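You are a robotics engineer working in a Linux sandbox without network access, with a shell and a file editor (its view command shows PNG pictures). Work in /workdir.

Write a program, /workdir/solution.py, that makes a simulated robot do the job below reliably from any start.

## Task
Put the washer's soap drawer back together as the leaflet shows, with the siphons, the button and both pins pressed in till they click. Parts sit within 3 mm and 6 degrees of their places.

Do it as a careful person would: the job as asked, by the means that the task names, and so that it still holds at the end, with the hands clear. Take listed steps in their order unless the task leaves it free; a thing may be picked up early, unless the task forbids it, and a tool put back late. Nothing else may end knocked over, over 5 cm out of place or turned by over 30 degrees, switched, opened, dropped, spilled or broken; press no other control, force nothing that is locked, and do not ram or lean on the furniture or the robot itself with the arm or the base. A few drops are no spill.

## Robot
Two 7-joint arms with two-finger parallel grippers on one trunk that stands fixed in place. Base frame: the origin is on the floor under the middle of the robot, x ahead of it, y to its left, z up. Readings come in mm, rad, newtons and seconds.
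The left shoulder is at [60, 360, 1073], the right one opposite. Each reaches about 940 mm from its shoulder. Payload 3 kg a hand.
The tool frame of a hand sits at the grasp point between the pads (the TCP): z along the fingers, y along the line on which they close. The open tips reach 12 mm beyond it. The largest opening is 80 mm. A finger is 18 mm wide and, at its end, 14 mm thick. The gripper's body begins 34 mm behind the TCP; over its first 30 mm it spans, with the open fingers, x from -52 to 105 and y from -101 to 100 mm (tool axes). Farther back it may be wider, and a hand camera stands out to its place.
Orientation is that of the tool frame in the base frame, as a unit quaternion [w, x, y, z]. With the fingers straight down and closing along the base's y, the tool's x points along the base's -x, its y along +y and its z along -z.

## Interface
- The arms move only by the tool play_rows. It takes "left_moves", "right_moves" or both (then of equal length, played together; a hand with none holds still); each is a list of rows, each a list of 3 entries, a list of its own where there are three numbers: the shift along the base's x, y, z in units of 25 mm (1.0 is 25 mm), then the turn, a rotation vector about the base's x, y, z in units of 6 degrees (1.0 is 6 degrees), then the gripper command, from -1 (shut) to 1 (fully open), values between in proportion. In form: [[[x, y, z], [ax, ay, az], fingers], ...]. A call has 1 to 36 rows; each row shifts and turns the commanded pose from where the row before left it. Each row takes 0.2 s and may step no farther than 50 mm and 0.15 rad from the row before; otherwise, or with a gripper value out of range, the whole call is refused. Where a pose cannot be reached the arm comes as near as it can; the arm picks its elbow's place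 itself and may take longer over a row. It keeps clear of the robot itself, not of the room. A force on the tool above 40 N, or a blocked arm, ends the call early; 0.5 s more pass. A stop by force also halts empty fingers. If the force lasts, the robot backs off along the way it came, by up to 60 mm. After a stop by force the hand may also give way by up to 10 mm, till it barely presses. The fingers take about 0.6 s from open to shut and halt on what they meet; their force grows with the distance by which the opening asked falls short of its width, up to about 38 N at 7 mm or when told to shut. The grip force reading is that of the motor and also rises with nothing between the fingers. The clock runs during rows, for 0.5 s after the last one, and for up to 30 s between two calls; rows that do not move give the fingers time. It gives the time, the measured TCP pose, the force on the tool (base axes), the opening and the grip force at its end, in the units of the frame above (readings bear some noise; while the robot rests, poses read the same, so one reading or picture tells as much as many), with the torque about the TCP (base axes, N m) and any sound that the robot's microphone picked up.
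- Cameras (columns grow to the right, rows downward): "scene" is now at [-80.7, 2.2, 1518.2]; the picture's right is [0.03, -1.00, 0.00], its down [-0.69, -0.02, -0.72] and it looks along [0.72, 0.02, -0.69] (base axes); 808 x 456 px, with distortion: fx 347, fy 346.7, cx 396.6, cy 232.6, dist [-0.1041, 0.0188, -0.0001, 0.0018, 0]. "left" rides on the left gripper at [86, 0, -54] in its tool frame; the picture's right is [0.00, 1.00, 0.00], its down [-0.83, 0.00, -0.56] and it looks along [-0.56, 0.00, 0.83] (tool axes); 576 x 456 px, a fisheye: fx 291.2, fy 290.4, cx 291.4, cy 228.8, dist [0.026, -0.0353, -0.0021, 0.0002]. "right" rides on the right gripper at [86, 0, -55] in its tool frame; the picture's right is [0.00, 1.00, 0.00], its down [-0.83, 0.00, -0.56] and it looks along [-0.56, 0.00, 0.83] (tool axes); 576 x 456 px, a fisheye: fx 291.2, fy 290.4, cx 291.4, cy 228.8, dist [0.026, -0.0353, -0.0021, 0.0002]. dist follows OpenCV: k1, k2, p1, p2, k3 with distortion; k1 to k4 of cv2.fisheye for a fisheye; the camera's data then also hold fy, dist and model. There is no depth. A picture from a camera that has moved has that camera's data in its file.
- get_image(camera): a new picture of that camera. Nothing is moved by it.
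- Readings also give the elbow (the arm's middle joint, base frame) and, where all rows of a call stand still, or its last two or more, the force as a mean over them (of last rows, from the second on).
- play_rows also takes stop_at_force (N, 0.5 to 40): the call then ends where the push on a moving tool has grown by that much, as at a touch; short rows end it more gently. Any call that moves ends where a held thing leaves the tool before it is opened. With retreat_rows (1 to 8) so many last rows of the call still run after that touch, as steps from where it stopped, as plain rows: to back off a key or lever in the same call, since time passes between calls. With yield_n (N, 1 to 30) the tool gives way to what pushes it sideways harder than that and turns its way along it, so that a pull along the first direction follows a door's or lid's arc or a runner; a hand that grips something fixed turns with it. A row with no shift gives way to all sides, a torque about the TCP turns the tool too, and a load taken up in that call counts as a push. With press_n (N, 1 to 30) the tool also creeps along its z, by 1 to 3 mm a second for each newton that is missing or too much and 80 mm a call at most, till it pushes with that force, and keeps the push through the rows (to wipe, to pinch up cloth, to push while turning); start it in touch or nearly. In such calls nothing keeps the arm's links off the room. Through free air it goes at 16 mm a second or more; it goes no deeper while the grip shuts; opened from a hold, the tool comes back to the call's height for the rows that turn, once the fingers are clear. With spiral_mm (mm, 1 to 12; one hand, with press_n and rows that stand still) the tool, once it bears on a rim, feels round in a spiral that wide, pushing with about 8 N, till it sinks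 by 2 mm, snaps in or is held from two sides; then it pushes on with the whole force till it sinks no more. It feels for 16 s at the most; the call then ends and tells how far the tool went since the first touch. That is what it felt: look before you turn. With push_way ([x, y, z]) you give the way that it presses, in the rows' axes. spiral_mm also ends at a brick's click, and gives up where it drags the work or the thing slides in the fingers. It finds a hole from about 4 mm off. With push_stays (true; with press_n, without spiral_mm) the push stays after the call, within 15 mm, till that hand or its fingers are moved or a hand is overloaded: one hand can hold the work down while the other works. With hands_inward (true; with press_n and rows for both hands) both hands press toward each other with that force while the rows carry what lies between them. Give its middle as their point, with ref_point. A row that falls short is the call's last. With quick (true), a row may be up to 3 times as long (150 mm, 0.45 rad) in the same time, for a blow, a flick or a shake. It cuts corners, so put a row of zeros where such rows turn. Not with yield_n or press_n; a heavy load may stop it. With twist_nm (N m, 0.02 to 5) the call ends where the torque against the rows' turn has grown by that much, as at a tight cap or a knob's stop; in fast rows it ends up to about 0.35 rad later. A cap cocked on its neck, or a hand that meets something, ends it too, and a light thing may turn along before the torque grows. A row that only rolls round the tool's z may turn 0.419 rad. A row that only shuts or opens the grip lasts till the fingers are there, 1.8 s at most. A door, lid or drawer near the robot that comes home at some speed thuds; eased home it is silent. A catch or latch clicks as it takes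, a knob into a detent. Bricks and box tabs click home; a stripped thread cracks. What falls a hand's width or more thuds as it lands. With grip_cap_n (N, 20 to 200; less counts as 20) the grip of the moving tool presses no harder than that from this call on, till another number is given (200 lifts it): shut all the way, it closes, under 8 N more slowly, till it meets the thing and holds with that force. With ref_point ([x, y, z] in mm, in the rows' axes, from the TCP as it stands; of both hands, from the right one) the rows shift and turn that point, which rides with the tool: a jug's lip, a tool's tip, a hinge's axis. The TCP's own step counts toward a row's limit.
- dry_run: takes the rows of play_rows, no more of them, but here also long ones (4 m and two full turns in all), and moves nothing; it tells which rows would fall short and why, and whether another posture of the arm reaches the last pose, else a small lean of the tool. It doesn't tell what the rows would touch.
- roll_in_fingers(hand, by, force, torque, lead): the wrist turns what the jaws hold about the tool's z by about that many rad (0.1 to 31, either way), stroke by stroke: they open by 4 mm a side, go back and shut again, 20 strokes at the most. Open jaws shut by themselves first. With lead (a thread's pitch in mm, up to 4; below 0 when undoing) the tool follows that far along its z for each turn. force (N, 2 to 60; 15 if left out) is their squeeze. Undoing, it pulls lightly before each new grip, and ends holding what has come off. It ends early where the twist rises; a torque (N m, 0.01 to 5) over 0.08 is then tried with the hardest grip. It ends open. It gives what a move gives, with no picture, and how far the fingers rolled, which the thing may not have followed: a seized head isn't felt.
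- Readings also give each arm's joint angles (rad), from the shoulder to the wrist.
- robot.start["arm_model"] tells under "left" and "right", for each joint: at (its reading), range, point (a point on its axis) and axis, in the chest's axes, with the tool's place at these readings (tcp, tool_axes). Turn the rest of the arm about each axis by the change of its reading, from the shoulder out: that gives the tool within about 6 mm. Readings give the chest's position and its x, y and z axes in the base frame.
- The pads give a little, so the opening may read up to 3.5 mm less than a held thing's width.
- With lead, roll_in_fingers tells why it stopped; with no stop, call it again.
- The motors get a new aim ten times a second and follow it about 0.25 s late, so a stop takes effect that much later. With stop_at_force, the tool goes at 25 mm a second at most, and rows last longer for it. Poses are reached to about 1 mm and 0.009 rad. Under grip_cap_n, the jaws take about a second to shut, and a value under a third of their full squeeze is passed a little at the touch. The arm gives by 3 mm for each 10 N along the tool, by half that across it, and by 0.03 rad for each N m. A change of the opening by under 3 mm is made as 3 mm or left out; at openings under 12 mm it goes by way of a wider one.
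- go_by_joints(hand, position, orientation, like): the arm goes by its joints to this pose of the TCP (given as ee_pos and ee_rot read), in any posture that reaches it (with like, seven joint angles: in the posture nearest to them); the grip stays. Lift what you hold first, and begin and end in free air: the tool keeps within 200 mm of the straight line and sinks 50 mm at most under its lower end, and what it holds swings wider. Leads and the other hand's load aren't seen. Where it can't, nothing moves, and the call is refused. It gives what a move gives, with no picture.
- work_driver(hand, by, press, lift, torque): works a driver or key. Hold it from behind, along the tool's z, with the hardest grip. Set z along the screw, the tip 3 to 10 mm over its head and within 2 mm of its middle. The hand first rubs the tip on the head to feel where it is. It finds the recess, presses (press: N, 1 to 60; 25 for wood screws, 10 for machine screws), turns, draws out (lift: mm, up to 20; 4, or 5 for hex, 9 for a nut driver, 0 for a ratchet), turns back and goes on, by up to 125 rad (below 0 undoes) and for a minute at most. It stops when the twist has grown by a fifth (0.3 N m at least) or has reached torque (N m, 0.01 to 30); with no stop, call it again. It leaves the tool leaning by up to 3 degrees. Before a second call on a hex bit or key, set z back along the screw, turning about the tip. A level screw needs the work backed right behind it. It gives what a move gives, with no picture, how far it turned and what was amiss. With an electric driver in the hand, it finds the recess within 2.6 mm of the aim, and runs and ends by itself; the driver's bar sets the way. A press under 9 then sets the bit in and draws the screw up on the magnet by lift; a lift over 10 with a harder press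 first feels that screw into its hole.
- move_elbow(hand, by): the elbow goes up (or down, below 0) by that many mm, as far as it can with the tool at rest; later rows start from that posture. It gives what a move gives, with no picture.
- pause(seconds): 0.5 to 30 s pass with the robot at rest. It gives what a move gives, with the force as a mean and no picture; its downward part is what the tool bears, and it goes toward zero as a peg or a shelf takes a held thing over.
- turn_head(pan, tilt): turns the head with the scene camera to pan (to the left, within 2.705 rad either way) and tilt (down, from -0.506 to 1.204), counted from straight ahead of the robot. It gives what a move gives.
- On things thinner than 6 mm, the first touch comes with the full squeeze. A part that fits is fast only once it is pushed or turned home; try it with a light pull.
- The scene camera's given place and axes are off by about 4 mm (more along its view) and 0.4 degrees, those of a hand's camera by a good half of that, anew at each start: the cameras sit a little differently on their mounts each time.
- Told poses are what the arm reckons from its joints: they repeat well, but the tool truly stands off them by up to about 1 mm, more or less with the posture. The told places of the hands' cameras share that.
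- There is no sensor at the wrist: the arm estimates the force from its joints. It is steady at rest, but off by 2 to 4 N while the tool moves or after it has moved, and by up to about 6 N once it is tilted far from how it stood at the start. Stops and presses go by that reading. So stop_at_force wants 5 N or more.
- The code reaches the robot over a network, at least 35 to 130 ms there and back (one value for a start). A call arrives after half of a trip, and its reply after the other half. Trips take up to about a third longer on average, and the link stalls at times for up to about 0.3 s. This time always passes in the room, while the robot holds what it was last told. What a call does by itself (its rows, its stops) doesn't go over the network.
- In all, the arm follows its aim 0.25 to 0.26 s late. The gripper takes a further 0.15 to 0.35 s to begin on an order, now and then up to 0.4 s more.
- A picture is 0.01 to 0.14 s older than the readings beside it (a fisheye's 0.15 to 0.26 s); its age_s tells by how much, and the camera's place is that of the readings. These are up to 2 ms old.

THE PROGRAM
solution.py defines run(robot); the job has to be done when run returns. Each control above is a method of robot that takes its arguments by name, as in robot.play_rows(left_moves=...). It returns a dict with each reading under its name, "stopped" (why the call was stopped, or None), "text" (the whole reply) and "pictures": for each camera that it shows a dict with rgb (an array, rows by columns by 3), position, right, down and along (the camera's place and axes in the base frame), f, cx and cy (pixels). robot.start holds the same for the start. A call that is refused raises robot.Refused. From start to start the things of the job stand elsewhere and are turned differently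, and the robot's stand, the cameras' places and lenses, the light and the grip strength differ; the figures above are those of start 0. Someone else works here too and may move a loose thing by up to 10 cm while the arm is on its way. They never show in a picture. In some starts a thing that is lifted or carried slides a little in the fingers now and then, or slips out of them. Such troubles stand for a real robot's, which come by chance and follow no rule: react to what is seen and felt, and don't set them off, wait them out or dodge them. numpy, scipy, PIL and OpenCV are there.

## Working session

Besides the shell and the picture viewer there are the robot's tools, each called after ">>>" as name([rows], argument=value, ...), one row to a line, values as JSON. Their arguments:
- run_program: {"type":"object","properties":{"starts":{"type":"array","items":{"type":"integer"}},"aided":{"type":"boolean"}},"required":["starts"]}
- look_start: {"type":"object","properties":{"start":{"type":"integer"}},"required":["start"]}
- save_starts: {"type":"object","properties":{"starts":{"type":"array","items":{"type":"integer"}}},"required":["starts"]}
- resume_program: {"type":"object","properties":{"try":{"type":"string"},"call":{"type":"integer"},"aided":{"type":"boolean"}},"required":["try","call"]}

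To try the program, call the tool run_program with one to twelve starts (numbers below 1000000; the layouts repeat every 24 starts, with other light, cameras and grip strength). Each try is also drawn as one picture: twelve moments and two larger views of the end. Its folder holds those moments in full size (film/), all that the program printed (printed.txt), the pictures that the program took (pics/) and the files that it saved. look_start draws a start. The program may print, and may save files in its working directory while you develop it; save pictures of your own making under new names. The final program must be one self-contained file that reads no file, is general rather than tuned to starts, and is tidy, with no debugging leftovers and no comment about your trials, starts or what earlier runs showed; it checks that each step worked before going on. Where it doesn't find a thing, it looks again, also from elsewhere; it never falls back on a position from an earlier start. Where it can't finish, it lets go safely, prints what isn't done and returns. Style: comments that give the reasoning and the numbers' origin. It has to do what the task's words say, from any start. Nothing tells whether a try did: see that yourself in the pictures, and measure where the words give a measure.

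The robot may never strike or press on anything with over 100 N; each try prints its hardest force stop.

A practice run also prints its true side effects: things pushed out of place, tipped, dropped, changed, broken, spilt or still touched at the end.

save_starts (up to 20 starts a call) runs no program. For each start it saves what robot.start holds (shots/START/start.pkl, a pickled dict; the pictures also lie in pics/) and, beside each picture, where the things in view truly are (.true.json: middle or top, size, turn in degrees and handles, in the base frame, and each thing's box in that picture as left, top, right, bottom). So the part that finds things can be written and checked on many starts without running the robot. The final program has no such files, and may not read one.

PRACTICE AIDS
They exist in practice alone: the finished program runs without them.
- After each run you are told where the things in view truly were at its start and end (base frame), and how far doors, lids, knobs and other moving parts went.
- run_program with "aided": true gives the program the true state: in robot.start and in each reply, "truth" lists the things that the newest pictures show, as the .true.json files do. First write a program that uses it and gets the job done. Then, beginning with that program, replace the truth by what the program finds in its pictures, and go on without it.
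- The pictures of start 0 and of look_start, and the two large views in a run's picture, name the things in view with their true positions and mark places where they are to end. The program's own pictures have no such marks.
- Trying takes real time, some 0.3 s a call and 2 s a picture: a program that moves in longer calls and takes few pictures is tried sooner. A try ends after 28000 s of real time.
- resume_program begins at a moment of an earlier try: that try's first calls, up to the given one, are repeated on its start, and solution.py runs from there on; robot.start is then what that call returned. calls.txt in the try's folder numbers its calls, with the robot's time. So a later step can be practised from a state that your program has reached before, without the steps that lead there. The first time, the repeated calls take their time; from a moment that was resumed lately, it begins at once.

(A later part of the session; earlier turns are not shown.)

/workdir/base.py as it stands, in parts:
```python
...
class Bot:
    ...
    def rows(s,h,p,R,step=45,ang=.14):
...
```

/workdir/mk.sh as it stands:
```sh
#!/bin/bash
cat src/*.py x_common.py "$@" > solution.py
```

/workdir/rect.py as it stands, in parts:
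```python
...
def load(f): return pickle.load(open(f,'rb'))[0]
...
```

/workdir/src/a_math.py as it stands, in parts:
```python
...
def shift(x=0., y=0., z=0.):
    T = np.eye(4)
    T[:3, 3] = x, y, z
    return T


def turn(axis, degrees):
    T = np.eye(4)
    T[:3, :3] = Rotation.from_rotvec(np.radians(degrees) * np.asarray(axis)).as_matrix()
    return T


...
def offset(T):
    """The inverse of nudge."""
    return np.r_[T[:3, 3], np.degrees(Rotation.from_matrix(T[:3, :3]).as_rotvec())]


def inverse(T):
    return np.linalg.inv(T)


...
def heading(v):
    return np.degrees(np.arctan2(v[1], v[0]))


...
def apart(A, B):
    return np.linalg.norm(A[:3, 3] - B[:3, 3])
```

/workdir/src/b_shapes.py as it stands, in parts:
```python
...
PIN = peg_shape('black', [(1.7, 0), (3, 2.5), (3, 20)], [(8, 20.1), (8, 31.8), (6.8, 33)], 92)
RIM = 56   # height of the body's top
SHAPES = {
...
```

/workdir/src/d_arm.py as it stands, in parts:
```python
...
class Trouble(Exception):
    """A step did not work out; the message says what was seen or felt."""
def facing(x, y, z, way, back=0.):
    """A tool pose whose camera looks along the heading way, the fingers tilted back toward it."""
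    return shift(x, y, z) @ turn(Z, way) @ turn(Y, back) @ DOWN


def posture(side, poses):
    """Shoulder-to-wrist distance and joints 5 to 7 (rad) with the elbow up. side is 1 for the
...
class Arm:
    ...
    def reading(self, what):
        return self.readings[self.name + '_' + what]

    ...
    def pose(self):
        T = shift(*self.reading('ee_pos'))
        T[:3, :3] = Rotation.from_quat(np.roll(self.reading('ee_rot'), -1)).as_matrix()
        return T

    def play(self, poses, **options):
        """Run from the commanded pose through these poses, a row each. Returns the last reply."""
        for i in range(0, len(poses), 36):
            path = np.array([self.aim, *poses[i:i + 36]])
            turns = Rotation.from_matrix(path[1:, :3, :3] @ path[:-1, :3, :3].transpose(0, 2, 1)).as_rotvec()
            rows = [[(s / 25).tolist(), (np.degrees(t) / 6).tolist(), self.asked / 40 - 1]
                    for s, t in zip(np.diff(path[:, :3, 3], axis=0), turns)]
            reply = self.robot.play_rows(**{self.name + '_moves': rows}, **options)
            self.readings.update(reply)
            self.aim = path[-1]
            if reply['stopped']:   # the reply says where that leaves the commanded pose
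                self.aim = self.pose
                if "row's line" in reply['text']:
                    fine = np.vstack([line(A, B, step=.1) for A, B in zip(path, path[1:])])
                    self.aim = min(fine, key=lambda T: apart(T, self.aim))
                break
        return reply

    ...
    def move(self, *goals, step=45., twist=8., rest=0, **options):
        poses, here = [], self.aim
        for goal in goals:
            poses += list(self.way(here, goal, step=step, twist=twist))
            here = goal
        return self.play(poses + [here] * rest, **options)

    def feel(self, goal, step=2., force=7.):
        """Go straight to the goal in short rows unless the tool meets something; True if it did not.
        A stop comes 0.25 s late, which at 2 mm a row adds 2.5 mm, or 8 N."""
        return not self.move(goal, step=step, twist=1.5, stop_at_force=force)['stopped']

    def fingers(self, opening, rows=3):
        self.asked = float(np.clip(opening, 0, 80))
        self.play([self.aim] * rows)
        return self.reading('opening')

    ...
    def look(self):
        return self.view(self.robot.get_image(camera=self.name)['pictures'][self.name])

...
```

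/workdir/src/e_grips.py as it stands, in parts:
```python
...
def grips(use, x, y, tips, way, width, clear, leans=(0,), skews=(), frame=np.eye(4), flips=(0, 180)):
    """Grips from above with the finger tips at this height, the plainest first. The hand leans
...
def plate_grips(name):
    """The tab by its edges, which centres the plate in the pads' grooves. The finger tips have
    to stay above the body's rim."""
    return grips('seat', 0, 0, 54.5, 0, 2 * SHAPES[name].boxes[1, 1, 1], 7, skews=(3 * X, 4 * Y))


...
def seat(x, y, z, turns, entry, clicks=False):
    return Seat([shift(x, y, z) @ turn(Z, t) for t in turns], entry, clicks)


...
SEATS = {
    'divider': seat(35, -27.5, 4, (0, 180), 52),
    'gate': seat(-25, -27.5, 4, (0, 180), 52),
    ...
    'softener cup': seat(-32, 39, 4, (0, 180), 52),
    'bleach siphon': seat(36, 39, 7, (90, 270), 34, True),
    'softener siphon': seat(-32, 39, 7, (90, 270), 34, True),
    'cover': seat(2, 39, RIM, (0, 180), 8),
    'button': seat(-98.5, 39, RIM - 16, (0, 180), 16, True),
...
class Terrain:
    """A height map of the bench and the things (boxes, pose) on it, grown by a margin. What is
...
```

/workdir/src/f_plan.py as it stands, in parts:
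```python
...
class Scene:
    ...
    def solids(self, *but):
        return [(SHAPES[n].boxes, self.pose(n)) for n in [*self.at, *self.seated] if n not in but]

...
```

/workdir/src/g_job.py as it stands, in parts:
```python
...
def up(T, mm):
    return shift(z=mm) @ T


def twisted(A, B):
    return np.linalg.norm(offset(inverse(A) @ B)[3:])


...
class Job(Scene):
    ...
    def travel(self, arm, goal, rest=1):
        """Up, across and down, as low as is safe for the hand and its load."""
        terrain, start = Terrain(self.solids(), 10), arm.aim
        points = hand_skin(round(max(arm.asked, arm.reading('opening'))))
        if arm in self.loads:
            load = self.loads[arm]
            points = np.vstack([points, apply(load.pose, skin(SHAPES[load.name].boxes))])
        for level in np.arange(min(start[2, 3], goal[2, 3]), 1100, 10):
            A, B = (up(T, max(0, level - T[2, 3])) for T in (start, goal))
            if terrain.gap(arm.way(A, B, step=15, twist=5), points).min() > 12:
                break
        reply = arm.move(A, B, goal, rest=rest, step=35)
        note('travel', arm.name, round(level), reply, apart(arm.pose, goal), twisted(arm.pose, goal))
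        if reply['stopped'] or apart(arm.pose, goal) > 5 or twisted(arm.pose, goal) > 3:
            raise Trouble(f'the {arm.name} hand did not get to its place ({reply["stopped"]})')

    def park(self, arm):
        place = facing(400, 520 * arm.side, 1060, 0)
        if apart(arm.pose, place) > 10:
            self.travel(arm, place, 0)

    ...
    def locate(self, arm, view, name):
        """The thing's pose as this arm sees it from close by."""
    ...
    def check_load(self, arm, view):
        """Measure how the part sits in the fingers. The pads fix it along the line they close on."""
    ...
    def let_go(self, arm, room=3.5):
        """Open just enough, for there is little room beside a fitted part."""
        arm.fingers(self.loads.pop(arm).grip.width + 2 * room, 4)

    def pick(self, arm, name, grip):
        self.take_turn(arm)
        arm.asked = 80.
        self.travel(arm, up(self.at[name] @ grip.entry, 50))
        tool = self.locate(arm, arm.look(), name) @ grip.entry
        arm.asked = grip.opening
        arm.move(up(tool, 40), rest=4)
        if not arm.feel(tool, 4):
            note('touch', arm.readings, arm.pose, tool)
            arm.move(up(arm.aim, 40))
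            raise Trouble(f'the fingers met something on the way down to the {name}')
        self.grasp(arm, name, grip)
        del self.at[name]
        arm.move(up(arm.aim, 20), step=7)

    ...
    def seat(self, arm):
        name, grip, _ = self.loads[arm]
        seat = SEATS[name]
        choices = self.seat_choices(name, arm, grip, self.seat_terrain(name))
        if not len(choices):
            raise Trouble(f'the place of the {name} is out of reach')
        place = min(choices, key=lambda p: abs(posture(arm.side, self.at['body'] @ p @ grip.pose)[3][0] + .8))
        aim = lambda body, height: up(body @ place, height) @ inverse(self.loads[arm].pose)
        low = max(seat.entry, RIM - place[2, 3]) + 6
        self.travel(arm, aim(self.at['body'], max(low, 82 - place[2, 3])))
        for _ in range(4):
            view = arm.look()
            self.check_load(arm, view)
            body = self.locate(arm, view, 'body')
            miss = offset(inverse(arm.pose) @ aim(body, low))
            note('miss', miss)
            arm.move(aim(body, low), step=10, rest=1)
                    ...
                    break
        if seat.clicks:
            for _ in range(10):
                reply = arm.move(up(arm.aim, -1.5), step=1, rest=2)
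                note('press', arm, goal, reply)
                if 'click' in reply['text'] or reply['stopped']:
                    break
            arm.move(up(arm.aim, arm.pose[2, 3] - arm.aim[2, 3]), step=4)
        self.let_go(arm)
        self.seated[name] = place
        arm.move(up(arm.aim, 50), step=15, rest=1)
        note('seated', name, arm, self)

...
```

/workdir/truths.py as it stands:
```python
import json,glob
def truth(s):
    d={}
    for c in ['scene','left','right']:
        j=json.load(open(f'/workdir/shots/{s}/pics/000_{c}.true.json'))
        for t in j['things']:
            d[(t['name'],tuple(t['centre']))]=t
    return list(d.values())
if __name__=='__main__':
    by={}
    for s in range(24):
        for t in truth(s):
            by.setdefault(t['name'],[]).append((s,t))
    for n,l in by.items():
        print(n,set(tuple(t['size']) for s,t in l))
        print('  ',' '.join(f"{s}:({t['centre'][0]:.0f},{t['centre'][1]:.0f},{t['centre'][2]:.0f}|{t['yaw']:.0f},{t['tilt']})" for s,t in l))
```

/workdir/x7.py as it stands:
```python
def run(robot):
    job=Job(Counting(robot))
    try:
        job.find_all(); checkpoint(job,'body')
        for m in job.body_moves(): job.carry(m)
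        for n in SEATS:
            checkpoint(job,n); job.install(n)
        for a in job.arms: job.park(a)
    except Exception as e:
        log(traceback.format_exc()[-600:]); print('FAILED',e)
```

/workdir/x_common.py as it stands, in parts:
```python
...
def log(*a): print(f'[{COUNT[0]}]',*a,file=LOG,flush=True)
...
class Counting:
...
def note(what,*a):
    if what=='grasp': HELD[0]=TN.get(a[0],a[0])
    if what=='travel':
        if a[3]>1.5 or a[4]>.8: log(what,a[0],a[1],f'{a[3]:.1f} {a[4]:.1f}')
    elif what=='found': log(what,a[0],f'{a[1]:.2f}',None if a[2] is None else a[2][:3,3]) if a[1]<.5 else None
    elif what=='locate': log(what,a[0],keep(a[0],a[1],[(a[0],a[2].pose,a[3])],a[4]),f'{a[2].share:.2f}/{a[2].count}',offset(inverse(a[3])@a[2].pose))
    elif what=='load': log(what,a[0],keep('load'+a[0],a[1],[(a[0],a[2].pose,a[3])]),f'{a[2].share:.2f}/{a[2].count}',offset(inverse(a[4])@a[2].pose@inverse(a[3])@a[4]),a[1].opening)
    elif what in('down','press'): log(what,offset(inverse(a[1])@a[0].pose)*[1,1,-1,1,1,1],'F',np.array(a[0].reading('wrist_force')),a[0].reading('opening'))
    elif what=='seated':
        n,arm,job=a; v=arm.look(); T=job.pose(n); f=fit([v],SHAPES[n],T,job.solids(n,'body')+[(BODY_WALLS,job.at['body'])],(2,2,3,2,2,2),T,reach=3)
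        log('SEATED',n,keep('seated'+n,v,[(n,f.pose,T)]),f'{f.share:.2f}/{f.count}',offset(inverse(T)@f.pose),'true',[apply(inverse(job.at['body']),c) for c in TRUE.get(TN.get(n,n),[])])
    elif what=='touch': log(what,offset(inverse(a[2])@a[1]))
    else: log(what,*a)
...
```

```bash
cd /workdir; sed -n '/checkpoint gate/,$p' runs/015_start20/log.txt | grep -v -e ' miss ' | cut -c1-200 | awk '/checkpoint bleach cup/{f=1} f||/SEATED|TRUTH|>>/' 
```

```text
[56] SEATED gate v012 0.75/126 [ 0.6 -2.4 -1.1 -1.2  0.  -0.9] true [array([-24.8, -26.4,  37. ])]
[74] SEATED strainer v018 0.17/94 [-0.1 -0.1 -0.4  0.2 -0.1 -0.2] true [array([-91.6, -27.5,  36. ])]
[74] == checkpoint bleach cup
[76] locate bleach cup v019 0.83/277 [ 2.2  0.1 -1.9  0.   0.   0.2]
[79] grasp bleach cup 8.8 10
[82] load bleach cup v020 0.92/240 [-0.4  0.1 -0.4 -0.3 -0.3 -0.4] 8.8
[82] locate body v021 0.97/248 [-0.   0.6 -1.1  0.   0.   0.5]
[84] load bleach cup v022 0.80/240 [-0.1 -0.  -0.1  0.3  0.4  0.8] 8.8
[84] locate body v023 0.99/266 [-0.2  0.1 -1.1  0.   0.  -0.2]
[86] down [ 0.4  0.1 55.  -0.  -0.1  0. ] F [ 0.5 -0.9 -0.4] 8.8
[87] down [ 0.5 -0.3 45.2 -0.  -0.1  0. ] F [ 0.  -1.8 -0.1] 8.8
[88] down [-0.2  0.2  4.6 -0.  -0.1  0. ] F [-1.1  0.4 -1. ] 8.8
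[89] down [-0.6  0.3  1.1 -0.  -0.1  0. ] F [-1.5  0.   1.2] 8.8
[92] SEATED bleach cup v024 1.00/14 [-0.5  0.  -0.3 -0.1 -0.   0. ] true [array([36.5, 40. , 26. ])]
[92] == checkpoint softener cup
[93] travel left 838 1.8 0.3
[94] locate softener cup v025 0.79/313 [-3.3  0.7 -1.4  0.   0.  -0.5]
[97] grasp softener cup 50.4 50
[99] travel left 793 1.7 0.2
[100] load softener cup v026 0.87/311 [-0.   0.2 -0.4 -0.6  0.3 -0.6] 50.4
[104] locate softener cup v027 0.82/318 [ 0.1 -1.2 -0.9  0.   0.   0.6]
[105] travel left 828 2.1 0.1
[106] locate softener cup v028 0.78/277 [ 2.6  2.1 -1.6  0.   0.   0.9]
[109] grasp softener cup 8.8 10
[111] travel left 866 1.8 0.2
[112] load softener cup v029 0.80/245 [-0.1 -0.1  0.   0.5  0.7  0.6] 8.8
[112] locate body v030 0.98/288 [ 0.1  0.2 -1.6  0.   0.   0. ]
[114] load softener cup v031 0.84/244 [-0.1  0.1  0.   0.5  0.1  0.4] 8.8
[114] locate body v032 0.96/295 [-0.3 -0.1 -1.3  0.   0.  -0.2]
[116] down [-1.5  1.4 56.  -0.1  0.   0.1] F [-0.3 -1.8  0. ] 8.8
[117] down [-1.5  1.5 45.7 -0.1  0.   0.1] F [-1.8 -1.6 -0.2] 8.8
[118] down [-0.3  0.6  5.  -0.1  0.   0.1] F [-3.6 -0.8 -2.8] 8.8
[119] down [-0.4  0.4  1.7  0.2  0.1  0.1] F [-3.9 -0.5  1. ] 8.8
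[122] SEATED softener cup v033 0.25/69 [-0.2 -0.2 -1.3 -0.1 -0.3  0.3] true [array([-31.3,  40.2,  26. ])]
[122] == checkpoint bleach siphon
[123] travel left 824 1.9 0.1
[124] locate bleach siphon v034 0.92/105 [ 1.   0.6  1.2 -0.7 -0.   0. ]
[127] grasp bleach siphon 53.8 54.0
[129] travel left 768 2.2 0.4
[130] load bleach siphon v035 0.95/96 [-0.1  0.   2.1  0.2  0.3 -0. ] 53.8
[134] locate bleach siphon v036 0.83/108 [ 0.6 -1.6 -0.4  0.7 -0.  -0. ]
[135] travel left 803 2.5 0.4
[137] locate bleach siphon v037 0.95/105 [ 0.9  0.1  0.9 -0.  -0.   0. ]
[140] grasp bleach siphon 16.9 18.0
[143] load bleach siphon v038 0.96/77 [ 1.  -0.  -0.3 -0.  -0.1 -0.1] 16.9
[144] travel left 878 2.5 0.4
[146] grasp bleach siphon 21.3 23.0
[149] travel right 862 2.0 0.3
[150] travel left 850 3.8 0.4
[151] load bleach siphon v039 0.73/94 [ 0.  -0.2  3.2  0.3 -0.6  0. ] 21.3
[151] locate body v040 0.97/345 [-0.6  1.9 -1.1  0.   0.  -0.2]
[153] load bleach siphon v041 0.52/94 [ 0.   0.   0.3 -0.1 -0.4 -0. ] 21.3
[153] locate body v042 0.97/349 [ 0.4  0.1 -1.   0.   0.   0.1]
[155] load bleach siphon v043 0.53/94 [ 0.   0.  -0.  -0.1  0.1  0. ] 21.3
[155] locate body v044 0.94/347 [ 0.1  0.  -1.1  0.   0.  -0. ]
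[157] load bleach siphon v045 0.52/94 [ 0.  -0.   0.   0.  -0.2  0. ] 21.3
[157] locate body v046 0.95/349 [ 0.  -0.  -1.1  0.   0.   0. ]
[159] down [ 0.   1.2 39.3  0.1 -0.3 -0.1] F [ 0.3 -1.5  0.7] 21.3
[160] down [-0.3  1.  29.1  0.1 -0.3 -0.1] F [ 0.6 -1.1 -0.8] 21.3
[161] down [-0.8  0.3  9.   0.2 -0.4 -0.1] F [-0.4  0.8  2.4] 21.3
[162]    >> stopped in row 5 (left hand): felt
[162] down [-1.8  0.2  9.2  0.3 -0.3 -0.1] F [ 1.5 -0.5 -0.6] 21.3
[163] press [-1.5  0.6  9.1  0.  -0.  -0.1] F [ 0.6 -0.1  1.5] 21.3
[164] press [-1.3  0.4  9.  -0.  -0.2 -0.1] F [0.8 0.2 3.3] 21.3
[165] press [-1.7  0.2  8.9 -0.  -0.2 -0.1] F [0.3 0.5 7. ] 21.3
[166] press [-1.9  0.3  8.8 -0.  -0.2 -0.1] F [-0.1  0.   8.7] 21.3
[167] press [-2.5  0.6  8.4  0.1 -0.1 -0.1] F [-1.9  0.6 12.8] 21.3
[168] press [-2.5  0.5  8.4  0.1 -0.3 -0.1] F [-0.9  0.6 14.2] 21.3
[169]    >> heard: snap
[169] press [-2.2  0.4  7.6  0.1 -0.3 -0.1] F [-4.   1.8 17.3] 21.3
[170] press [-2.4  0.3  7.6  0.1 -0.2 -0.1] F [-7.   2.7 21.7] 21.3
[171] press [-2.4  0.3  7.6  0.1 -0.2 -0.1] F [-7.6  2.8 23.7] 21.3
[172] press [-2.6  0.1  7.4  0.1 -0.3 -0. ] F [-9.   3.3 27.4] 21.3
[173]    TRUTH moved bleach cup [639. 147. 766.] -> [638. 148. 770.] -99.0 1
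[174]    TRUTH moved bleach cup [638. 148. 770.] -> [639. 147. 766.] -99.0 0
[176] SEATED bleach siphon v047 0.00/38 [ 0.  0.  0.  0.  0. -0.] true [array([36.7, 38.1, 41. ])]
[176] == checkpoint softener siphon
[177] travel left 861 4.5 0.3
[178] travel right 804 2.3 0.2
[179] locate softener siphon v048 0.92/101 [ 0.2  1.9 -0.3  0.5 -0.  -0. ]
[182] grasp softener siphon 53.8 54.0
[184] travel right 798 2.4 0.3
[185] load softener siphon v049 0.89/100 [-0.2  0.  -0.7 -0.5  0.3  0. ] 53.8
[189] locate softener siphon v050 0.92/106 [ 0.9  1.2 -0.2  0.9  0.  -0.1]
[190] travel right 803 1.6 0.4
[191] locate softener siphon v051 0.97/107 [ 0.6 -1.3  0.5  0.3 -0.  -0. ]
[194] grasp softener siphon 16.9 18.0
[197] load softener siphon v052 0.87/76 [ 0.2 -0.  -0.5  0.   0.4 -0.2] 16.9
[198] travel left 877 3.7 0.3
[200] grasp softener siphon 21.1 23.0
[203] travel right 862 2.6 0.4
[204] travel left 860 3.8 0.5
[205] load softener siphon v053 0.43/94 [ 0.   0.   5.1 -0.2 -0.1 -0. ] 21.1
[205] locate body v054 0.97/344 [-0.4 -0.9 -1.5  0.   0.  -0. ]
[207] load softener siphon v055 0.41/92 [-0.1 -0.1  0.1  0.7 -1.   0. ] 21.1
[207] locate body v056 0.95/357 [ 0.1  0.1 -1.3  0.   0.   0.2]
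[209] load softener siphon v057 0.51/94 [-0.  -0.   0.4  0.4 -1.8 -0. ] 21.1
[209] locate body v058 0.96/348 [ 0.4  0.1 -1.6  0.   0.  -0.1]
[211] load softener siphon v059 0.47/91 [-0.   0.   0.2  0.1 -0.7  0. ] 21.1
[211] locate body v060 0.98/347 [-0.1  0.2 -1.6  0.   0.   0. ]
[213] down [ 0.5  1.9 39.2  0.3 -0.2 -0. ] F [ 1.5  0.  -0.6] 21.1
[214]    >> stopped in row 5 (left hand): felt
[214] down [ 0.1  1.7 37.6  0.2 -0.2 -0. ] F [ 0.3 -0.9  0.1] 21.1
[215] press [-0.1  1.4 35.8  0.3 -0.3 -0.1] F [ 0.1 -2.1  0.6] 21.1
[216] press [-0.   1.3 35.2  0.3 -0.3 -0.1] F [ 0.8 -1.9  1.3] 21.1
[217] press [ 0.4  1.6 32.4  0.2 -0.2 -0. ] F [ 0.   0.3 -0.2] 21.1
[218] press [ 0.2  1.5 31.2  0.3 -0.2 -0. ] F [-0.8  0.4  0.1] 21.1
[219] press [ 0.3  1.5 29.6  0.3 -0.2 -0. ] F [-0.9  0.   0.1] 21.1
[220] press [ 0.1  1.4 28.   0.3 -0.2 -0. ] F [-0.4  0.2  0.2] 21.1
[221] press [ 0.1  1.2 26.5  0.3 -0.2 -0. ] F [-0.6 -0.2 -0.1] 21.1
[222] press [-0.3  0.9 24.7  0.3 -0.2 -0. ] F [-0.6 -0.4  0.2] 21.1
[223] press [-0.3  1.1 23.6  0.3 -0.2 -0. ] F [-0.4  0.2 -0.8] 21.1
[224] press [-0.2  0.9 21.2  0.3 -0.2 -0. ] F [-0.3 -0.2 -0.6] 21.1
[228] SEATED softener siphon v061 0.00/38 [ 0.  0.  0.  0.  0. -0.] true [array([-30.5,  40.9,  42. ])]
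[228] == checkpoint cover
[229] travel left 809 1.6 0.4
[230] locate cover v062 0.90/570 [1.7 0.2 0.1 0.  0.  0.1]
[233] grasp cover 11.2 12
[235] travel left 819 2.1 0.2
[236] load cover v063 0.89/643 [ 1.2 -0.1 -0.6  0.1  0.1  0.3] 11.2
[236] locate body v064 0.85/265 [ 0.1  1.3 -1.4  0.   0.  -0.4]
[238] load cover v065 0.88/644 [-0.   0.2  0.   0.1 -0.1  0.1] 11.2
[238] locate body v066 0.83/321 [-0.6 -0.1 -1.2  0.   0.   0.1]
[240] load cover v067 0.87/644 [0. 0. 0. 0. 0. 0.] 11.2
[240] locate body v068 0.82/319 [ 0.  -0.  -1.2  0.   0.  -0. ]
[242] load cover v069 0.88/644 [ 0.  0. -0.  0. -0.  0.] 11.2
[242] locate body v070 0.83/321 [-0.   0.  -1.2  0.   0.   0. ]
[244] down [-2.   1.1  9.9  0.3 -0.2 -0. ] F [-0.3 -2.5 -1.4] 11.2
[245]    >> stopped in row 5 (left hand): felt
[245] down [-1.7  1.4  8.8  0.1 -0.  -0. ] F [-0.2 -0.9 -2.4] 11.2
[248] SEATED cover v071 0.84/396 [ 0.7 -0.   0.  -0.   0.2 -0.4] true [array([ 3.2, 39.2, 64. ])]
[248] == checkpoint button
[249] travel left 872 2.0 0.4
[250] travel right 804 1.9 0.4
[251] locate button v072 0.94/62 [-0.   0.6  1.2  1.8 -0.   0. ]
[254] grasp button 6.5 8.0
[256] travel right 853 2.2 0.4
[257] load button v073 1.00/25 [ 0.8 -0.   0.2 -0.  -0.2  0.1] 6.5
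[260] grasp button 20.3 22.0
[263] travel right 862 2.9 0.5
[264] travel left 835 2.3 0.4
[265] load button v074 0.93/45 [-0.1  0.1 -0.4 -0.1 -0.6 -0. ] 20.3
[265] locate body v075 0.97/137 [ 0.1 -0.7 -1.9  0.   0.  -0.4]
[267] load button v076 0.84/44 [-0.1  0.   0.1  0.   0.1 -0. ] 20.3
[267] locate body v077 0.99/106 [ 0.1 -0.5 -1.9  0.   0.  -0.1]
[269] down [ 1.6  1.5 18.4 -0.1 -0.2 -0.3] F [ 0.  -1.6 -1.4] 20.3
[270] down [ 1.9  1.6  8.8 -0.1 -0.2 -0.3] F [ 0.8 -0.7 -1.5] 20.3
[271] down [ 1.6  1.7  3.8 -0.1 -0.2 -0.3] F [ 1.3 -0.4 -0.6] 20.3
[272]    >> stopped in row 5 (left hand): felt
[272] down [ 1.3  1.9  2.9 -0.1 -0.2 -0.3] F [ 1.1 -1.   0.3] 20.3
[273] press [ 1.3  2.   2.8  0.  -0.2 -0.3] F [ 0.6 -0.2  3.9] 20.3
[274] press [ 1.2  2.1  2.7  0.  -0.2 -0.3] F [0.  0.5 6. ] 20.3
[275] press [ 1.2  1.9  2.7 -0.1 -0.2 -0.5] F [0.9 0.8 9.9] 20.3
[276] press [ 1.4  2.2  2.6 -0.1 -0.2 -0.3] F [-0.7 -0.1 11.9] 20.3
[277] press [ 1.3  2.2  2.5 -0.2 -0.2 -0.3] F [ 0.   0.3 15.6] 20.3
[278] press [ 1.2  2.3  2.4 -0.2 -0.4 -0.3] F [-1.   1.4 19.7] 20.3
[279]    >> heard: snap
[279] press [ 1.3  2.1  1.7 -0.2 -0.3 -0.5] F [-2.1  2.6 20.3] 20.3
[280] press [ 1.3  2.2  1.7 -0.2 -0.3 -0.5] F [-2.6  4.7 24.4] 20.3
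[281] press [ 1.2  2.3  1.6 -0.3 -0.3 -0.3] F [-2.9  5.  26. ] 20.3
[282] press [ 1.   2.4  1.5 -0.4 -0.4 -0.3] F [-3.7  4.1 30.3] 20.3
[286] SEATED button v078 1.00/32 [-0.2 -1.8 -1.   0.4  0.4 -0. ] true [array([-98.3,  36.8,  54. ])]
[286] == checkpoint front
[287]    >> left hand out of reach, approached as far as the arm can: row 10 (row 10: joint 1 at its end (1 is at the shoulder); short by 10.0 mm and 0.122 rad)
[287] travel left 860 99.0 83.4
[287] ll last):
  File "solution.py", line 1295, in run
    checkpoint(job,n); job.install(n)
                       ~~~~~~~~~~~^^^
  File "solution.py", line 1239, in install
    self.pick(way.arm, name, way.grip)
    ~~~~~~~~~^^^^^^^^^^^^^^^^^^^^^^^^^
  File "solution.py", line 1143, in pick
    self.travel(arm, up(self.at[name] @ grip.entry, 50))
    ~~~~~~~~~~~^^^^^^^^^^^^^^^^^^^^^^^^^^^^^^^^^^^^^^^^^
  File "solution.py", line 1043, in travel
    raise Trouble(f'the {arm.name} hand did not get to its place ({reply["stopped"]})')
<run_path>.Trouble: the left hand did not get to its place (None)
```

```bash
cd /workdir && cat > x8.py <<'E'
def run(robot):
    job=Job(Counting(robot)); rng=np.random.default_rng(0)
    for arm in job.arms:
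        job.park(job.arms[job.arms[0] is arm])
        for k in range(4):
            G=facing(rng.uniform(500,760),arm.side*rng.uniform(-50,300),940,rng.uniform(-120,120))
            e=lambda: ' '.join(f'{v:4.1f}' for v in (arm.pose-arm.aim)[:3,3])
            out=[]
            arm.move(G,step=35,rest=1); out.append(e())
            arm.play([arm.aim]*5); out.append(e())
            arm.move(up(G,-12),step=6,rest=1); out.append(e())
            arm.feel(up(G,-24),4); out.append(e())
            arm.feel(up(G,-28),1.5); out.append(e())
            arm.move(shift(.6,.6)@up(G,-28),rest=1); out.append(e())
            arm.move(shift(.6,.6)@up(G,-32),step=2,rest=1); out.append(e())
            arm.feel(shift(.6,.6)@up(G,-62),4); out.append(e())
            log(' | '.join(out),offset(arm.pose@inverse(arm.aim))[3:])
            arm.move(G)
E
./mk.sh x8.py
```

```text
(no output)
```

>>> run_program(starts=[8], aided=true)

```text
start 8: the program ran to its end; ended at 128 s after 74 calls; force stops 0; side effects: none; picture: runs/016_start8/film.png
truly, at the start (base frame, mm): soap drawer body middle [594.0, 128.0, 772.0], turned -174.0 degrees; strainer middle [724.0, 355.0, 778.0], turned -87.0 degrees; gel gate middle [726.0, 305.0, 779.0], turned -87.0 degrees; prewash divider middle [722.0, 405.0, 778.0], turned -87.0 degrees; softener cup middle [584.0, 319.0, 762.0], turned -64.0 degrees; bleach cup middle [491.0, 420.0, 762.0], turned -94.0 degrees; cup cover middle [812.0, 78.0, 749.0], turned -110.0 degrees; drawer front middle [852.0, -335.0, 775.0], turned 169.0 degrees; softener siphon middle [522.0, -12.0, 751.0], turned -85.0 degrees; bleach siphon middle [697.0, -71.0, 751.0], turned 162.0 degrees; release button middle [498.0, -304.0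, 751.0], turned -100.0 degrees; locking pin middle [639.0, -408.0, 748.0], turned -88.0 degrees; locking pin middle [618.0, -161.0, 748.0], turned 109.0 degrees; draining block middle [724.0, 355.0, 751.0], turned -87.0 degrees; pin holder middle [680.0, -350.0, 752.0], turned -90.0 degrees
truly, at the end (base frame, mm): soap drawer body middle [594.0, 128.0, 772.0], turned -174.0 degrees; strainer middle [724.0, 355.0, 778.0], turned -87.0 degrees; gel gate middle [726.0, 305.0, 779.0], turned -87.0 degrees; prewash divider middle [722.0, 405.0, 778.0], turned -87.0 degrees; softener cup middle [584.0, 319.0, 762.0], turned -64.0 degrees; bleach cup middle [491.0, 420.0, 762.0], turned -94.0 degrees; cup cover middle [812.0, 78.0, 749.0], turned -110.0 degrees; drawer front middle [852.0, -335.0, 775.0], turned 169.0 degrees; softener siphon middle [522.0, -12.0, 751.0], turned -85.0 degrees; bleach siphon middle [697.0, -71.0, 751.0], turned 162.0 degrees; release button middle [498.0, -304.0, 751.0], turned -100.0 degrees; locking pin middle [639.0, -408.0, 748.0], turned -88.0 degrees; locking pin middle [618.0, -161.0, 748.0], turned 109.0 degrees; pin holder middle [680.0, -350.0, 752.0], turned -90.0 degrees
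```

```bash
cd /workdir && cat runs/016_start8/log.txt; tail -12 runs/015_start8/log.txt | head -4; grep -A14 'checkpoint bleach cup' runs/015_start3/log.txt; grep -h -e 'load' -e TRUTH runs/015_start{3,8}/log.txt | awk '{print $1,$2,$3,$4,$5,$6,$7,$8,$9,$10,$11,$12,$13}' | head -0
```

```text
[9] -0.4 -0.4  0.2 | -0.3 -0.1  0.7 | -0.4 -0.1  1.1 | -0.6 -0.2  0.5 | -0.8 -0.0  0.5 | -0.2 -0.6  0.6 | -0.3 -0.9  1.0 | -0.3 -0.7  0.5 [0.  0.2 0.1]
[18] -1.1 -1.3  0.5 | -1.1 -1.5  0.5 | -1.1 -1.5  0.1 | -1.0 -1.6  0.6 | -0.9 -1.7  0.6 | -1.5 -2.3  0.7 | -1.5 -1.3  0.7 | -1.1 -1.4 -0.2 [-0.2 -0.  -0.1]
[27] -1.2 -0.7 -0.2 | -1.3 -0.9  0.0 | -1.0 -1.0 -0.4 | -0.8 -0.8  0.2 | -0.8 -0.8  0.3 | -1.4 -1.4  0.5 | -1.2 -1.4 -0.1 | -1.2 -1.5 -0.2 [0.2 0.2 0.1]
[36] -1.7 -0.9 -0.3 | -1.7 -1.0 -0.2 | -1.6 -0.9 -0.3 | -1.7 -0.7  0.0 | -1.5 -0.7 -0.1 | -1.1 -0.2  0.0 | -0.7 -1.3  0.0 | -1.4 -0.8 -1.0 [-0.   0.3  0.3]
[38] travel left 940 2.2 0.2
[46] -0.5  1.1 -0.1 | -0.3  0.2  0.4 | -0.1  0.3  0.7 | -0.2  0.5  0.3 |  0.1  0.4  1.2 | -0.0  0.4  0.6 |  0.1  0.4  0.8 |  0.1  0.6  0.1 [ 0.1  0.1 -0.2]
[55]  0.2  0.3  0.7 |  0.4  0.8  0.6 |  0.9  0.6  0.2 |  0.6  0.4  0.1 |  0.7  0.5  0.5 |  0.2  1.2  0.4 |  0.1  1.0  0.2 |  0.2  1.3  0.1 [0.2 0.1 0. ]
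[64]  1.6 -0.4  0.0 |  1.5 -0.3  0.1 |  1.7 -0.5  0.2 |  1.7 -0.3 -0.1 |  1.7 -0.4  0.6 |  1.1 -1.0  0.7 |  1.2 -0.2  0.2 |  1.3 -0.6  0.1 [-0.1 -0.1 -0.2]
[73]  1.3  0.2 -0.1 |  1.3  0.2 -0.1 |  0.9  0.3 -0.2 |  1.1  0.3 -0.3 |  0.9  0.2 -0.5 |  0.4 -0.4 -0.4 |  0.9 -0.2  0.3 |  1.3  0.0 -0.3 [-0.1 -0.1 -0.2]
[158] touch [ 0.  -0.5  0.2 -0.2  0.1 -0.1]
[159] Traceback (most recent call last):
  File "solution.py", line 1295, in run
    checkpoint(job,n); job.install(n)
[90] == checkpoint bleach cup
[91] travel left 828 3.4 0.1
[92] locate bleach cup v026 0.98/272 [ 1.4  0.2 -1.3  0.   0.  -0.5]
[95] grasp bleach cup 8.8 10
[97] travel left 867 3.4 0.2
[98] load bleach cup v027 0.91/239 [ 0.5 -0.1  1.5  0.   1.3 -0.1] 8.8
[98] locate body v028 0.96/411 [-0.4 -0.5 -1.8  0.   0.   0.4]
[98] miss [-1.8 -1.7 22.1  0.1 -1.3 -0.2]
[100] load bleach cup v029 0.85/239 [ 0.1 -0.  -0.   0.2  0.1  0.6] 8.8
[100] locate body v030 0.88/396 [ 0.2 -0.6 -1.6  0.   0.   0.1]
[100] miss [-2.1 -2.8  1.7 -0.2 -0.1 -0.8]
[102] load bleach cup v031 0.85/239 [ 0.1 -0.  -0.  -0.  -0.1  0. ] 8.8
[102] locate body v032 0.87/399 [-0.   0.3 -1.6  0.   0.  -0. ]
[102] miss [-2.3 -2.8  1.7 -0.2 -0.  -0.3]
[104] load bleach cup v033 0.85/239 [ 0.1  0.  -0.   0.  -0.1 -0. ] 8.8
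```

```bash
cd /workdir && ls runs/016_start8; head -c 700 runs/016_start8/calls.txt; python - <<'E'
s=open('src/d_arm.py').read()
a=s.index("            path = np.array([self.aim"); b=s.index("            reply = self.robot.play_rows")
s=s[:a]+'''            path, rows = [self.aim], []
            for pose in poses[i:i + 36]:   # rows in hundredths; what is rounded off goes into the next
                step = np.round((pose - path[-1])[:3, 3] / 25, 2)
                twist = np.round(offset(pose @ inverse(path[-1]))[3:] / 6, 2)
                rows.append([step.tolist(), twist.tolist(), self.asked / 40 - 1])
                path.append(shift(*path[-1][:3, 3] + 25 * step) @ turn(twist, 6) @ shift(*-path[-1][:3, 3]) @ path[-1])
'''+s[b:]
open('src/d_arm.py','w').write(s)
E
./mk.sh x8.py
```

```text
calls.txt
film
film.png
log.txt
pics
printed.txt
solution.py
1 3.7 s play_rows
2 7.2 s play_rows
3 8.8 s play_rows
4 9.9 s play_rows
5 11.1 s play_rows
6 12.3 s play_rows
7 13.2 s play_rows
8 14.4 s play_rows
9 16.6 s play_rows
10 17.5 s play_rows
11 23.7 s play_rows
12 25.3 s play_rows
13 26.4 s play_rows
14 27.6 s play_rows
15 28.8 s play_rows
16 29.7 s play_rows
17 30.9 s play_rows
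18 33.0 s play_rows
19 34.0 s play_rows
20 37.2 s play_rows
21 38.7 s play_rows
22 39.9 s play_rows
23 41.1 s play_rows
24 42.2 s play_rows
25 43.2 s play_rows
26 44.4 s play_rows
27 46.5 s play_rows
28 47.5 s play_rows
29 51.7 s play_rows
30 53.2 s play_rows
31 54.4 s play_rows
32 55.5 s play_rows
33 56.7 s play_rows
34 57.7 s play_rows
35 58.8 s play_rows
36 61.0 s pla
```

>>> run_program(starts=[8], aided=true)

```text
start 8: the program ran to its end; ended at 130 s after 74 calls; force stops 0; side effects: none; picture: runs/017_start8/film.png
truly, at the start (base frame, mm): soap drawer body middle [594.0, 128.0, 772.0], turned -174.0 degrees; strainer middle [724.0, 355.0, 778.0], turned -87.0 degrees; gel gate middle [726.0, 305.0, 779.0], turned -87.0 degrees; prewash divider middle [722.0, 405.0, 778.0], turned -87.0 degrees; softener cup middle [584.0, 319.0, 762.0], turned -64.0 degrees; bleach cup middle [491.0, 420.0, 762.0], turned -94.0 degrees; cup cover middle [812.0, 78.0, 749.0], turned -110.0 degrees; drawer front middle [852.0, -335.0, 775.0], turned 169.0 degrees; softener siphon middle [522.0, -12.0, 751.0], turned -85.0 degrees; bleach siphon middle [697.0, -71.0, 751.0], turned 162.0 degrees; release button middle [498.0, -304.0, 751.0], turned -100.0 degrees; locking pin middle [639.0, -408.0, 748.0], turned -88.0 degrees; locking pin middle [618.0, -161.0, 748.0], turned 109.0 degrees; draining block middle [724.0, 355.0, 751.0], turned -87.0 degrees; pin holder middle [680.0, -350.0, 752.0], turned -90.0 degrees
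truly, at the end (base frame, mm): soap drawer body middle [594.0, 128.0, 772.0], turned -174.0 degrees; strainer middle [724.0, 355.0, 778.0], turned -87.0 degrees; gel gate middle [726.0, 305.0, 779.0], turned -87.0 degrees; prewash divider middle [722.0, 405.0, 778.0], turned -87.0 degrees; softener cup middle [584.0, 319.0, 762.0], turned -64.0 degrees; bleach cup middle [491.0, 420.0, 762.0], turned -94.0 degrees; cup cover middle [812.0, 78.0, 749.0], turned -110.0 degrees; drawer front middle [852.0, -335.0, 775.0], turned 169.0 degrees; softener siphon middle [522.0, -12.0, 751.0], turned -85.0 degrees; bleach siphon middle [697.0, -71.0, 751.0], turned 162.0 degrees; release button middle [498.0, -304.0, 751.0], turned -100.0 degrees; locking pin middle [639.0, -408.0, 748.0], turned -88.0 degrees; locking pin middle [618.0, -161.0, 748.0], turned 109.0 degrees; pin holder middle [680.0, -350.0, 752.0], turned -90.0 degrees
```

```bash
cd /workdir && cat runs/017_start8/log.txt
```

```text
[9] -0.0  1.2  0.1 | -0.0  1.2 -0.0 | -0.1  1.2  0.7 |  0.2  1.1  0.8 |  0.1  1.3  1.0 |  0.3  0.8  0.2 |  0.3  0.5  0.7 |  0.4  0.6  0.4 [ 0.1 -0.1 -0.2]
[18]  0.9  0.8  0.2 |  0.9  0.8  0.2 |  0.5  0.7  0.4 |  0.0  0.6  0.2 |  0.5  0.4  0.2 | -0.3  1.1  0.4 |  0.0  0.9  0.8 |  0.0  0.9  0.5 [-0.1 -0.2 -0.1]
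[27]  1.1  0.8  0.2 |  1.1  0.9  0.5 |  1.2  0.8  0.4 |  1.1  0.8  0.4 |  0.9  0.7  0.4 |  0.5  1.3  0.2 |  0.5  1.0  0.8 |  0.6  1.0  0.2 [ 0.1 -0.2  0.1]
[36]  1.1  2.0 -0.8 |  1.1  1.9 -0.5 |  1.2  1.8  0.2 |  0.8  2.1 -0.6 |  1.2  2.0  0.5 |  1.0  1.4 -0.2 |  1.0  1.4 -0.1 |  0.9  1.8 -0.2 [0.3 0.  0.4]
[38] travel left 940 1.8 0.3
[46] -0.5 -0.4  0.6 | -0.4 -0.4  0.8 | -0.4 -0.6  0.3 | -0.6 -0.4  0.3 | -0.1 -0.4  1.0 | -0.0 -0.1  0.9 |  0.2  0.0  0.9 | -0.4  0.0  0.5 [-0.2  0.3 -0.1]
[55] -0.9 -0.2  0.8 | -0.8  0.1  0.8 | -0.8  0.2  0.9 | -0.8  0.4  0.1 | -0.8  0.3  0.3 | -0.5  0.0  0.4 | -0.6 -0.1  0.3 | -0.8  0.3 -0.1 [-0.2 -0.   0.1]
[64] -1.0 -1.0  0.0 | -0.8 -0.9  0.1 | -1.1 -0.8  0.3 | -1.1 -0.7 -0.2 | -0.8 -1.1  0.1 | -1.2 -1.5  0.2 | -1.4 -1.4  0.6 | -1.3 -0.9 -0.6 [ 0.   0.2 -0. ]
[73] -1.8 -0.2 -0.2 | -1.8 -0.1 -0.2 | -1.8  0.8 -0.4 | -1.5  0.1  0.3 | -1.6  0.0  0.0 | -2.5  0.8 -0.1 | -2.2  0.5 -0.1 | -1.9  0.9 -0.2 [0. 0. 0.]
```

```bash
cd /workdir && python - <<'E'
from dev import *
st=pickle.load(open('shots/20/start.pkl','rb'))
for k,v in st['arm_model']['left'].items(): print(k,v)
print([k for k in st])
E
ls runs/015_start20/film | head -20
```

```text
at [0.11135, -0.22148, 0.08639, 2.4398, 0.02391, 0.92188, 0.17994]
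range [[-2.86234, 2.86234], [-1.72788, 1.72788], [-2.86234, 2.86234], [0.10472, 3.03687], [-2.86234, 2.86234], [-0.57596, 3.12414], [-3.64774, 2.07694]]
point [[60.0, 360.0, 0.0], [60.0, 360.0, 0.0], [-9.0, 367.7, 308.3], [69.9, 351.7, 326.3], [419.6, 285.6, 160.2], [419.6, 285.6, 160.2], [506.3, 269.7, 53.3]]
axis [[0.0, 0.0, -1.0], [0.1111, 0.9938, 0.0], [0.2183, -0.0244, -0.9756], [0.1944, 0.9807, 0.019], [-0.7841, 0.1437, 0.6038], [0.1803, 0.9836, -0.0001], [-0.0006, 0.0002, 1.0]]
slides [False, False, False, False, False, False, False]
tcp [506.3, 269.7, -46.7]
tool_axes [[-1.0, 0.0012, -0.0006], [0.0012, 1.0, -0.0002], [0.0006, -0.0002, -1.0]]
['stopped', 'text', 't', 'left_ee_pos', 'left_ee_rot', 'left_wrist_force', 'left_ft_torque', 'left_opening', 'left_finger_force', 'left_joint angles', 'left_elbow', 'right_ee_pos', 'right_ee_rot', 'right_wrist_force', 'right_ft_torque', 'right_opening', 'right_finger_force', 'right_joint angles', 'right_elbow', 'chest position', 'chest axes', 'head pan, tilt', 'pictures', 'arm_model']
00_0s.png
01_33s.png
02_68s.png
03_87s.png
04_112s.png
05_143s.png
06_184s.png
07_228s.png
08_282s.png
09_332s.png
10_413s.png
11_492s.png
```

View /workdir/runs/015_start20/film.png

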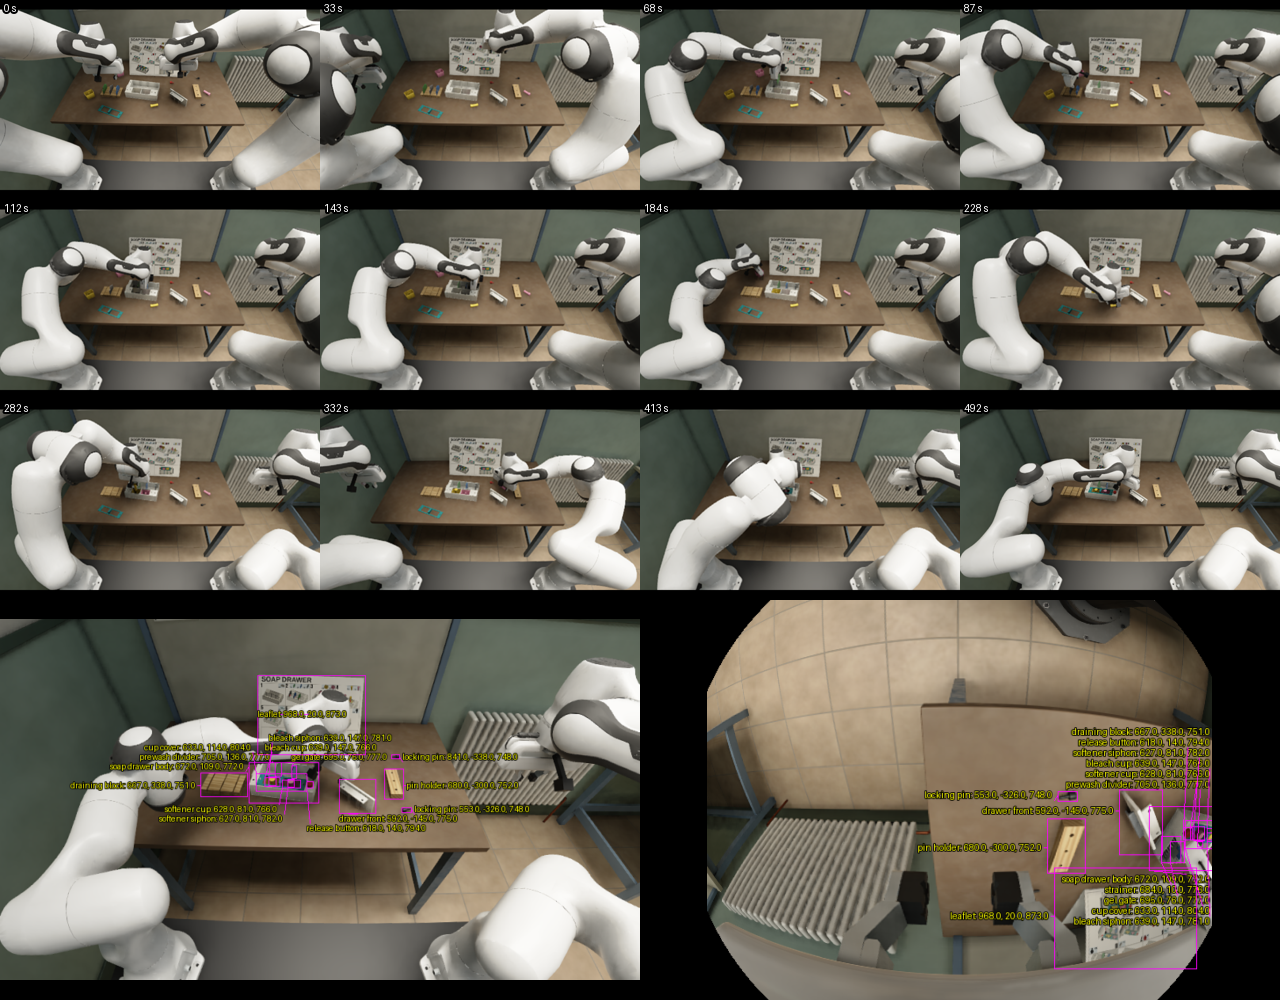

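```bash
cd /workdir
python - <<'E'
s=open('src/d_arm.py').read()
a=s.index("            path, rows = [self.aim], []"); b=s.index("            reply = self.robot.play_rows")
s=s[:a]+'''            path = np.array([self.aim, *poses[i:i + 36]])
            turns = Rotation.from_matrix(path[1:, :3, :3] @ path[:-1, :3, :3].transpose(0, 2, 1)).as_rotvec()
            rows = [[(s / 25).tolist(), (np.degrees(t) / 6).tolist(), self.asked / 40 - 1]
                    for s, t in zip(np.diff(path[:, :3, 3], axis=0), turns)]
'''+s[b:]
s=s.replace('''    def fingers(self''','''    def sync(self):
        """Long moves leave the tool a mm or so off its aim. At rest in free air, count on from
        where it is."""
        self.aim = self.pose

    def unwind(self):
        """With the upper arm near upright, joints 1 and 3 can wind against each other till one
        is at its end. Take up the same pose again with the elbow on top."""
        pose = self.pose
        inward = -self.side * np.radians(heading(pose[:2, 3] - (60, 360 * self.side)))
        like = [inward, .4, 0, 1.9, *(q[0] for q in posture(self.side, pose)[1:])]
        self.readings.update(self.robot.go_by_joints(hand=self.name, position=list(self.reading('ee_pos')),
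                                                     orientation=list(self.reading('ee_rot')), like=like))
        self.sync()

    def fingers(self''')
open('src/d_arm.py','w').write(s)
s=open('src/b_shapes.py').read().replace('RIM = 56 ','RIM = 55 '); open('src/b_shapes.py','w').write(s)
s=open('src/e_grips.py').read()
s=s.replace("4, (0, 180), 52)","4, (0, 180), 51)").replace("39, 7, (90, 270), 34, True","39, 14, (90, 270), 29, True").replace("39, RIM, (0, 180), 8)","39, RIM, (0, 180), 9)")
s=s.replace("grips('seat', 0, 0, 54.5, 0,","grips('seat', 0, 0, 52.5, 0,")
open('src/e_grips.py','w').write(s)
s=open('src/g_job.py').read()
s=s.replace('''        terrain, start = Terrain(self.solids(), 10), arm.aim
''','''        if abs(arm.reading('joint angles')[2]) > (1.5 if arm in self.loads else .9):
            arm.move(up(arm.aim, max(0, 1000 - arm.aim[2, 3])))
            note('unwind', arm.name, np.array(arm.reading('joint angles')))
            arm.unwind()
            note('unwound', arm.name, np.array(arm.reading('joint angles')))
        terrain, start = Terrain(self.solids(), 10), arm.aim
''')
s=s.replace('''            raise Trouble(f'the {arm.name} hand did not get to its place ({reply["stopped"]})')
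''','''            raise Trouble(f'the {arm.name} hand did not get to its place ({reply["stopped"]})')
        arm.sync()
''').replace("twisted(arm.pose, goal))\n","twisted(arm.pose, goal), arm)\n")
s=s.replace('''        arm.move(up(tool, 40), rest=4)
        if not arm.feel(tool, 4):
''','''        arm.move(up(tool, 35), step=8, rest=3)
        arm.sync()
        if not (arm.feel(up(tool, 4), 4) and arm.feel(tool, 1.5)) and apart(arm.pose, tool) > 2.5:
''')
a=s.index("        low = max(seat.entry"); b=s.index("        self.let_go(arm)\n        self.seated")
s=s[:a]+'''        low = max(seat.entry, RIM - place[2, 3]) + 10
        self.travel(arm, aim(self.at['body'], max(low + 10, 82 - place[2, 3])))
        for _ in range(4):
            view = arm.look()
            self.check_load(arm, view)
            goal = aim(self.locate(arm, view, 'body'), 0)
            miss = offset(inverse(arm.pose) @ up(goal, low))
            note('miss', miss)
            if np.abs(miss).max() < 2:
                break
            arm.sync()
            arm.move(up(goal, low), step=8, rest=1)
        for height, step in ((seat.entry + 6, 3), (seat.entry + 2.5, 2), (max(seat.entry - 8, 2), 1.5), (4, 4), (-2, 1.2)):
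            if arm.pose[2, 3] > goal[2, 3] + height + .5:
                if arm.pose[2, 3] > goal[2, 3] + seat.entry + 4:
                    arm.sync()
                free = arm.feel(up(goal, height), step, 8)
                note('down', arm, goal, free)
                if not free:
                    break
        if seat.clicks:
            for _ in range(10):
                reply = arm.move(up(arm.aim, -2), step=1, rest=2)
                note('press', arm, goal, reply)
                if 'snap' in reply['text'] or reply['stopped']:
                    break
            arm.move(up(arm.aim, arm.pose[2, 3] - arm.aim[2, 3] - 1), step=4)
'''+s[b:]
open('src/g_job.py','w').write(s)
s=open('x_common.py').read()
s=s.replace("if a[3]>1.5 or a[4]>.8: log(what,a[0],a[1],f'{a[3]:.1f} {a[4]:.1f}')","if a[3]>2 or a[4]>.8 or abs(a[5].reading('joint angles')[2])>.7: log(what,a[0],a[1],f'{a[3]:.1f} {a[4]:.1f}',np.array(a[5].reading('joint angles')))")
s=s.replace(",56)",",55)")
open('x_common.py','w').write(s)
E
./mk.sh x7.py; python -c "import solution"
```

```text
(no output)
```

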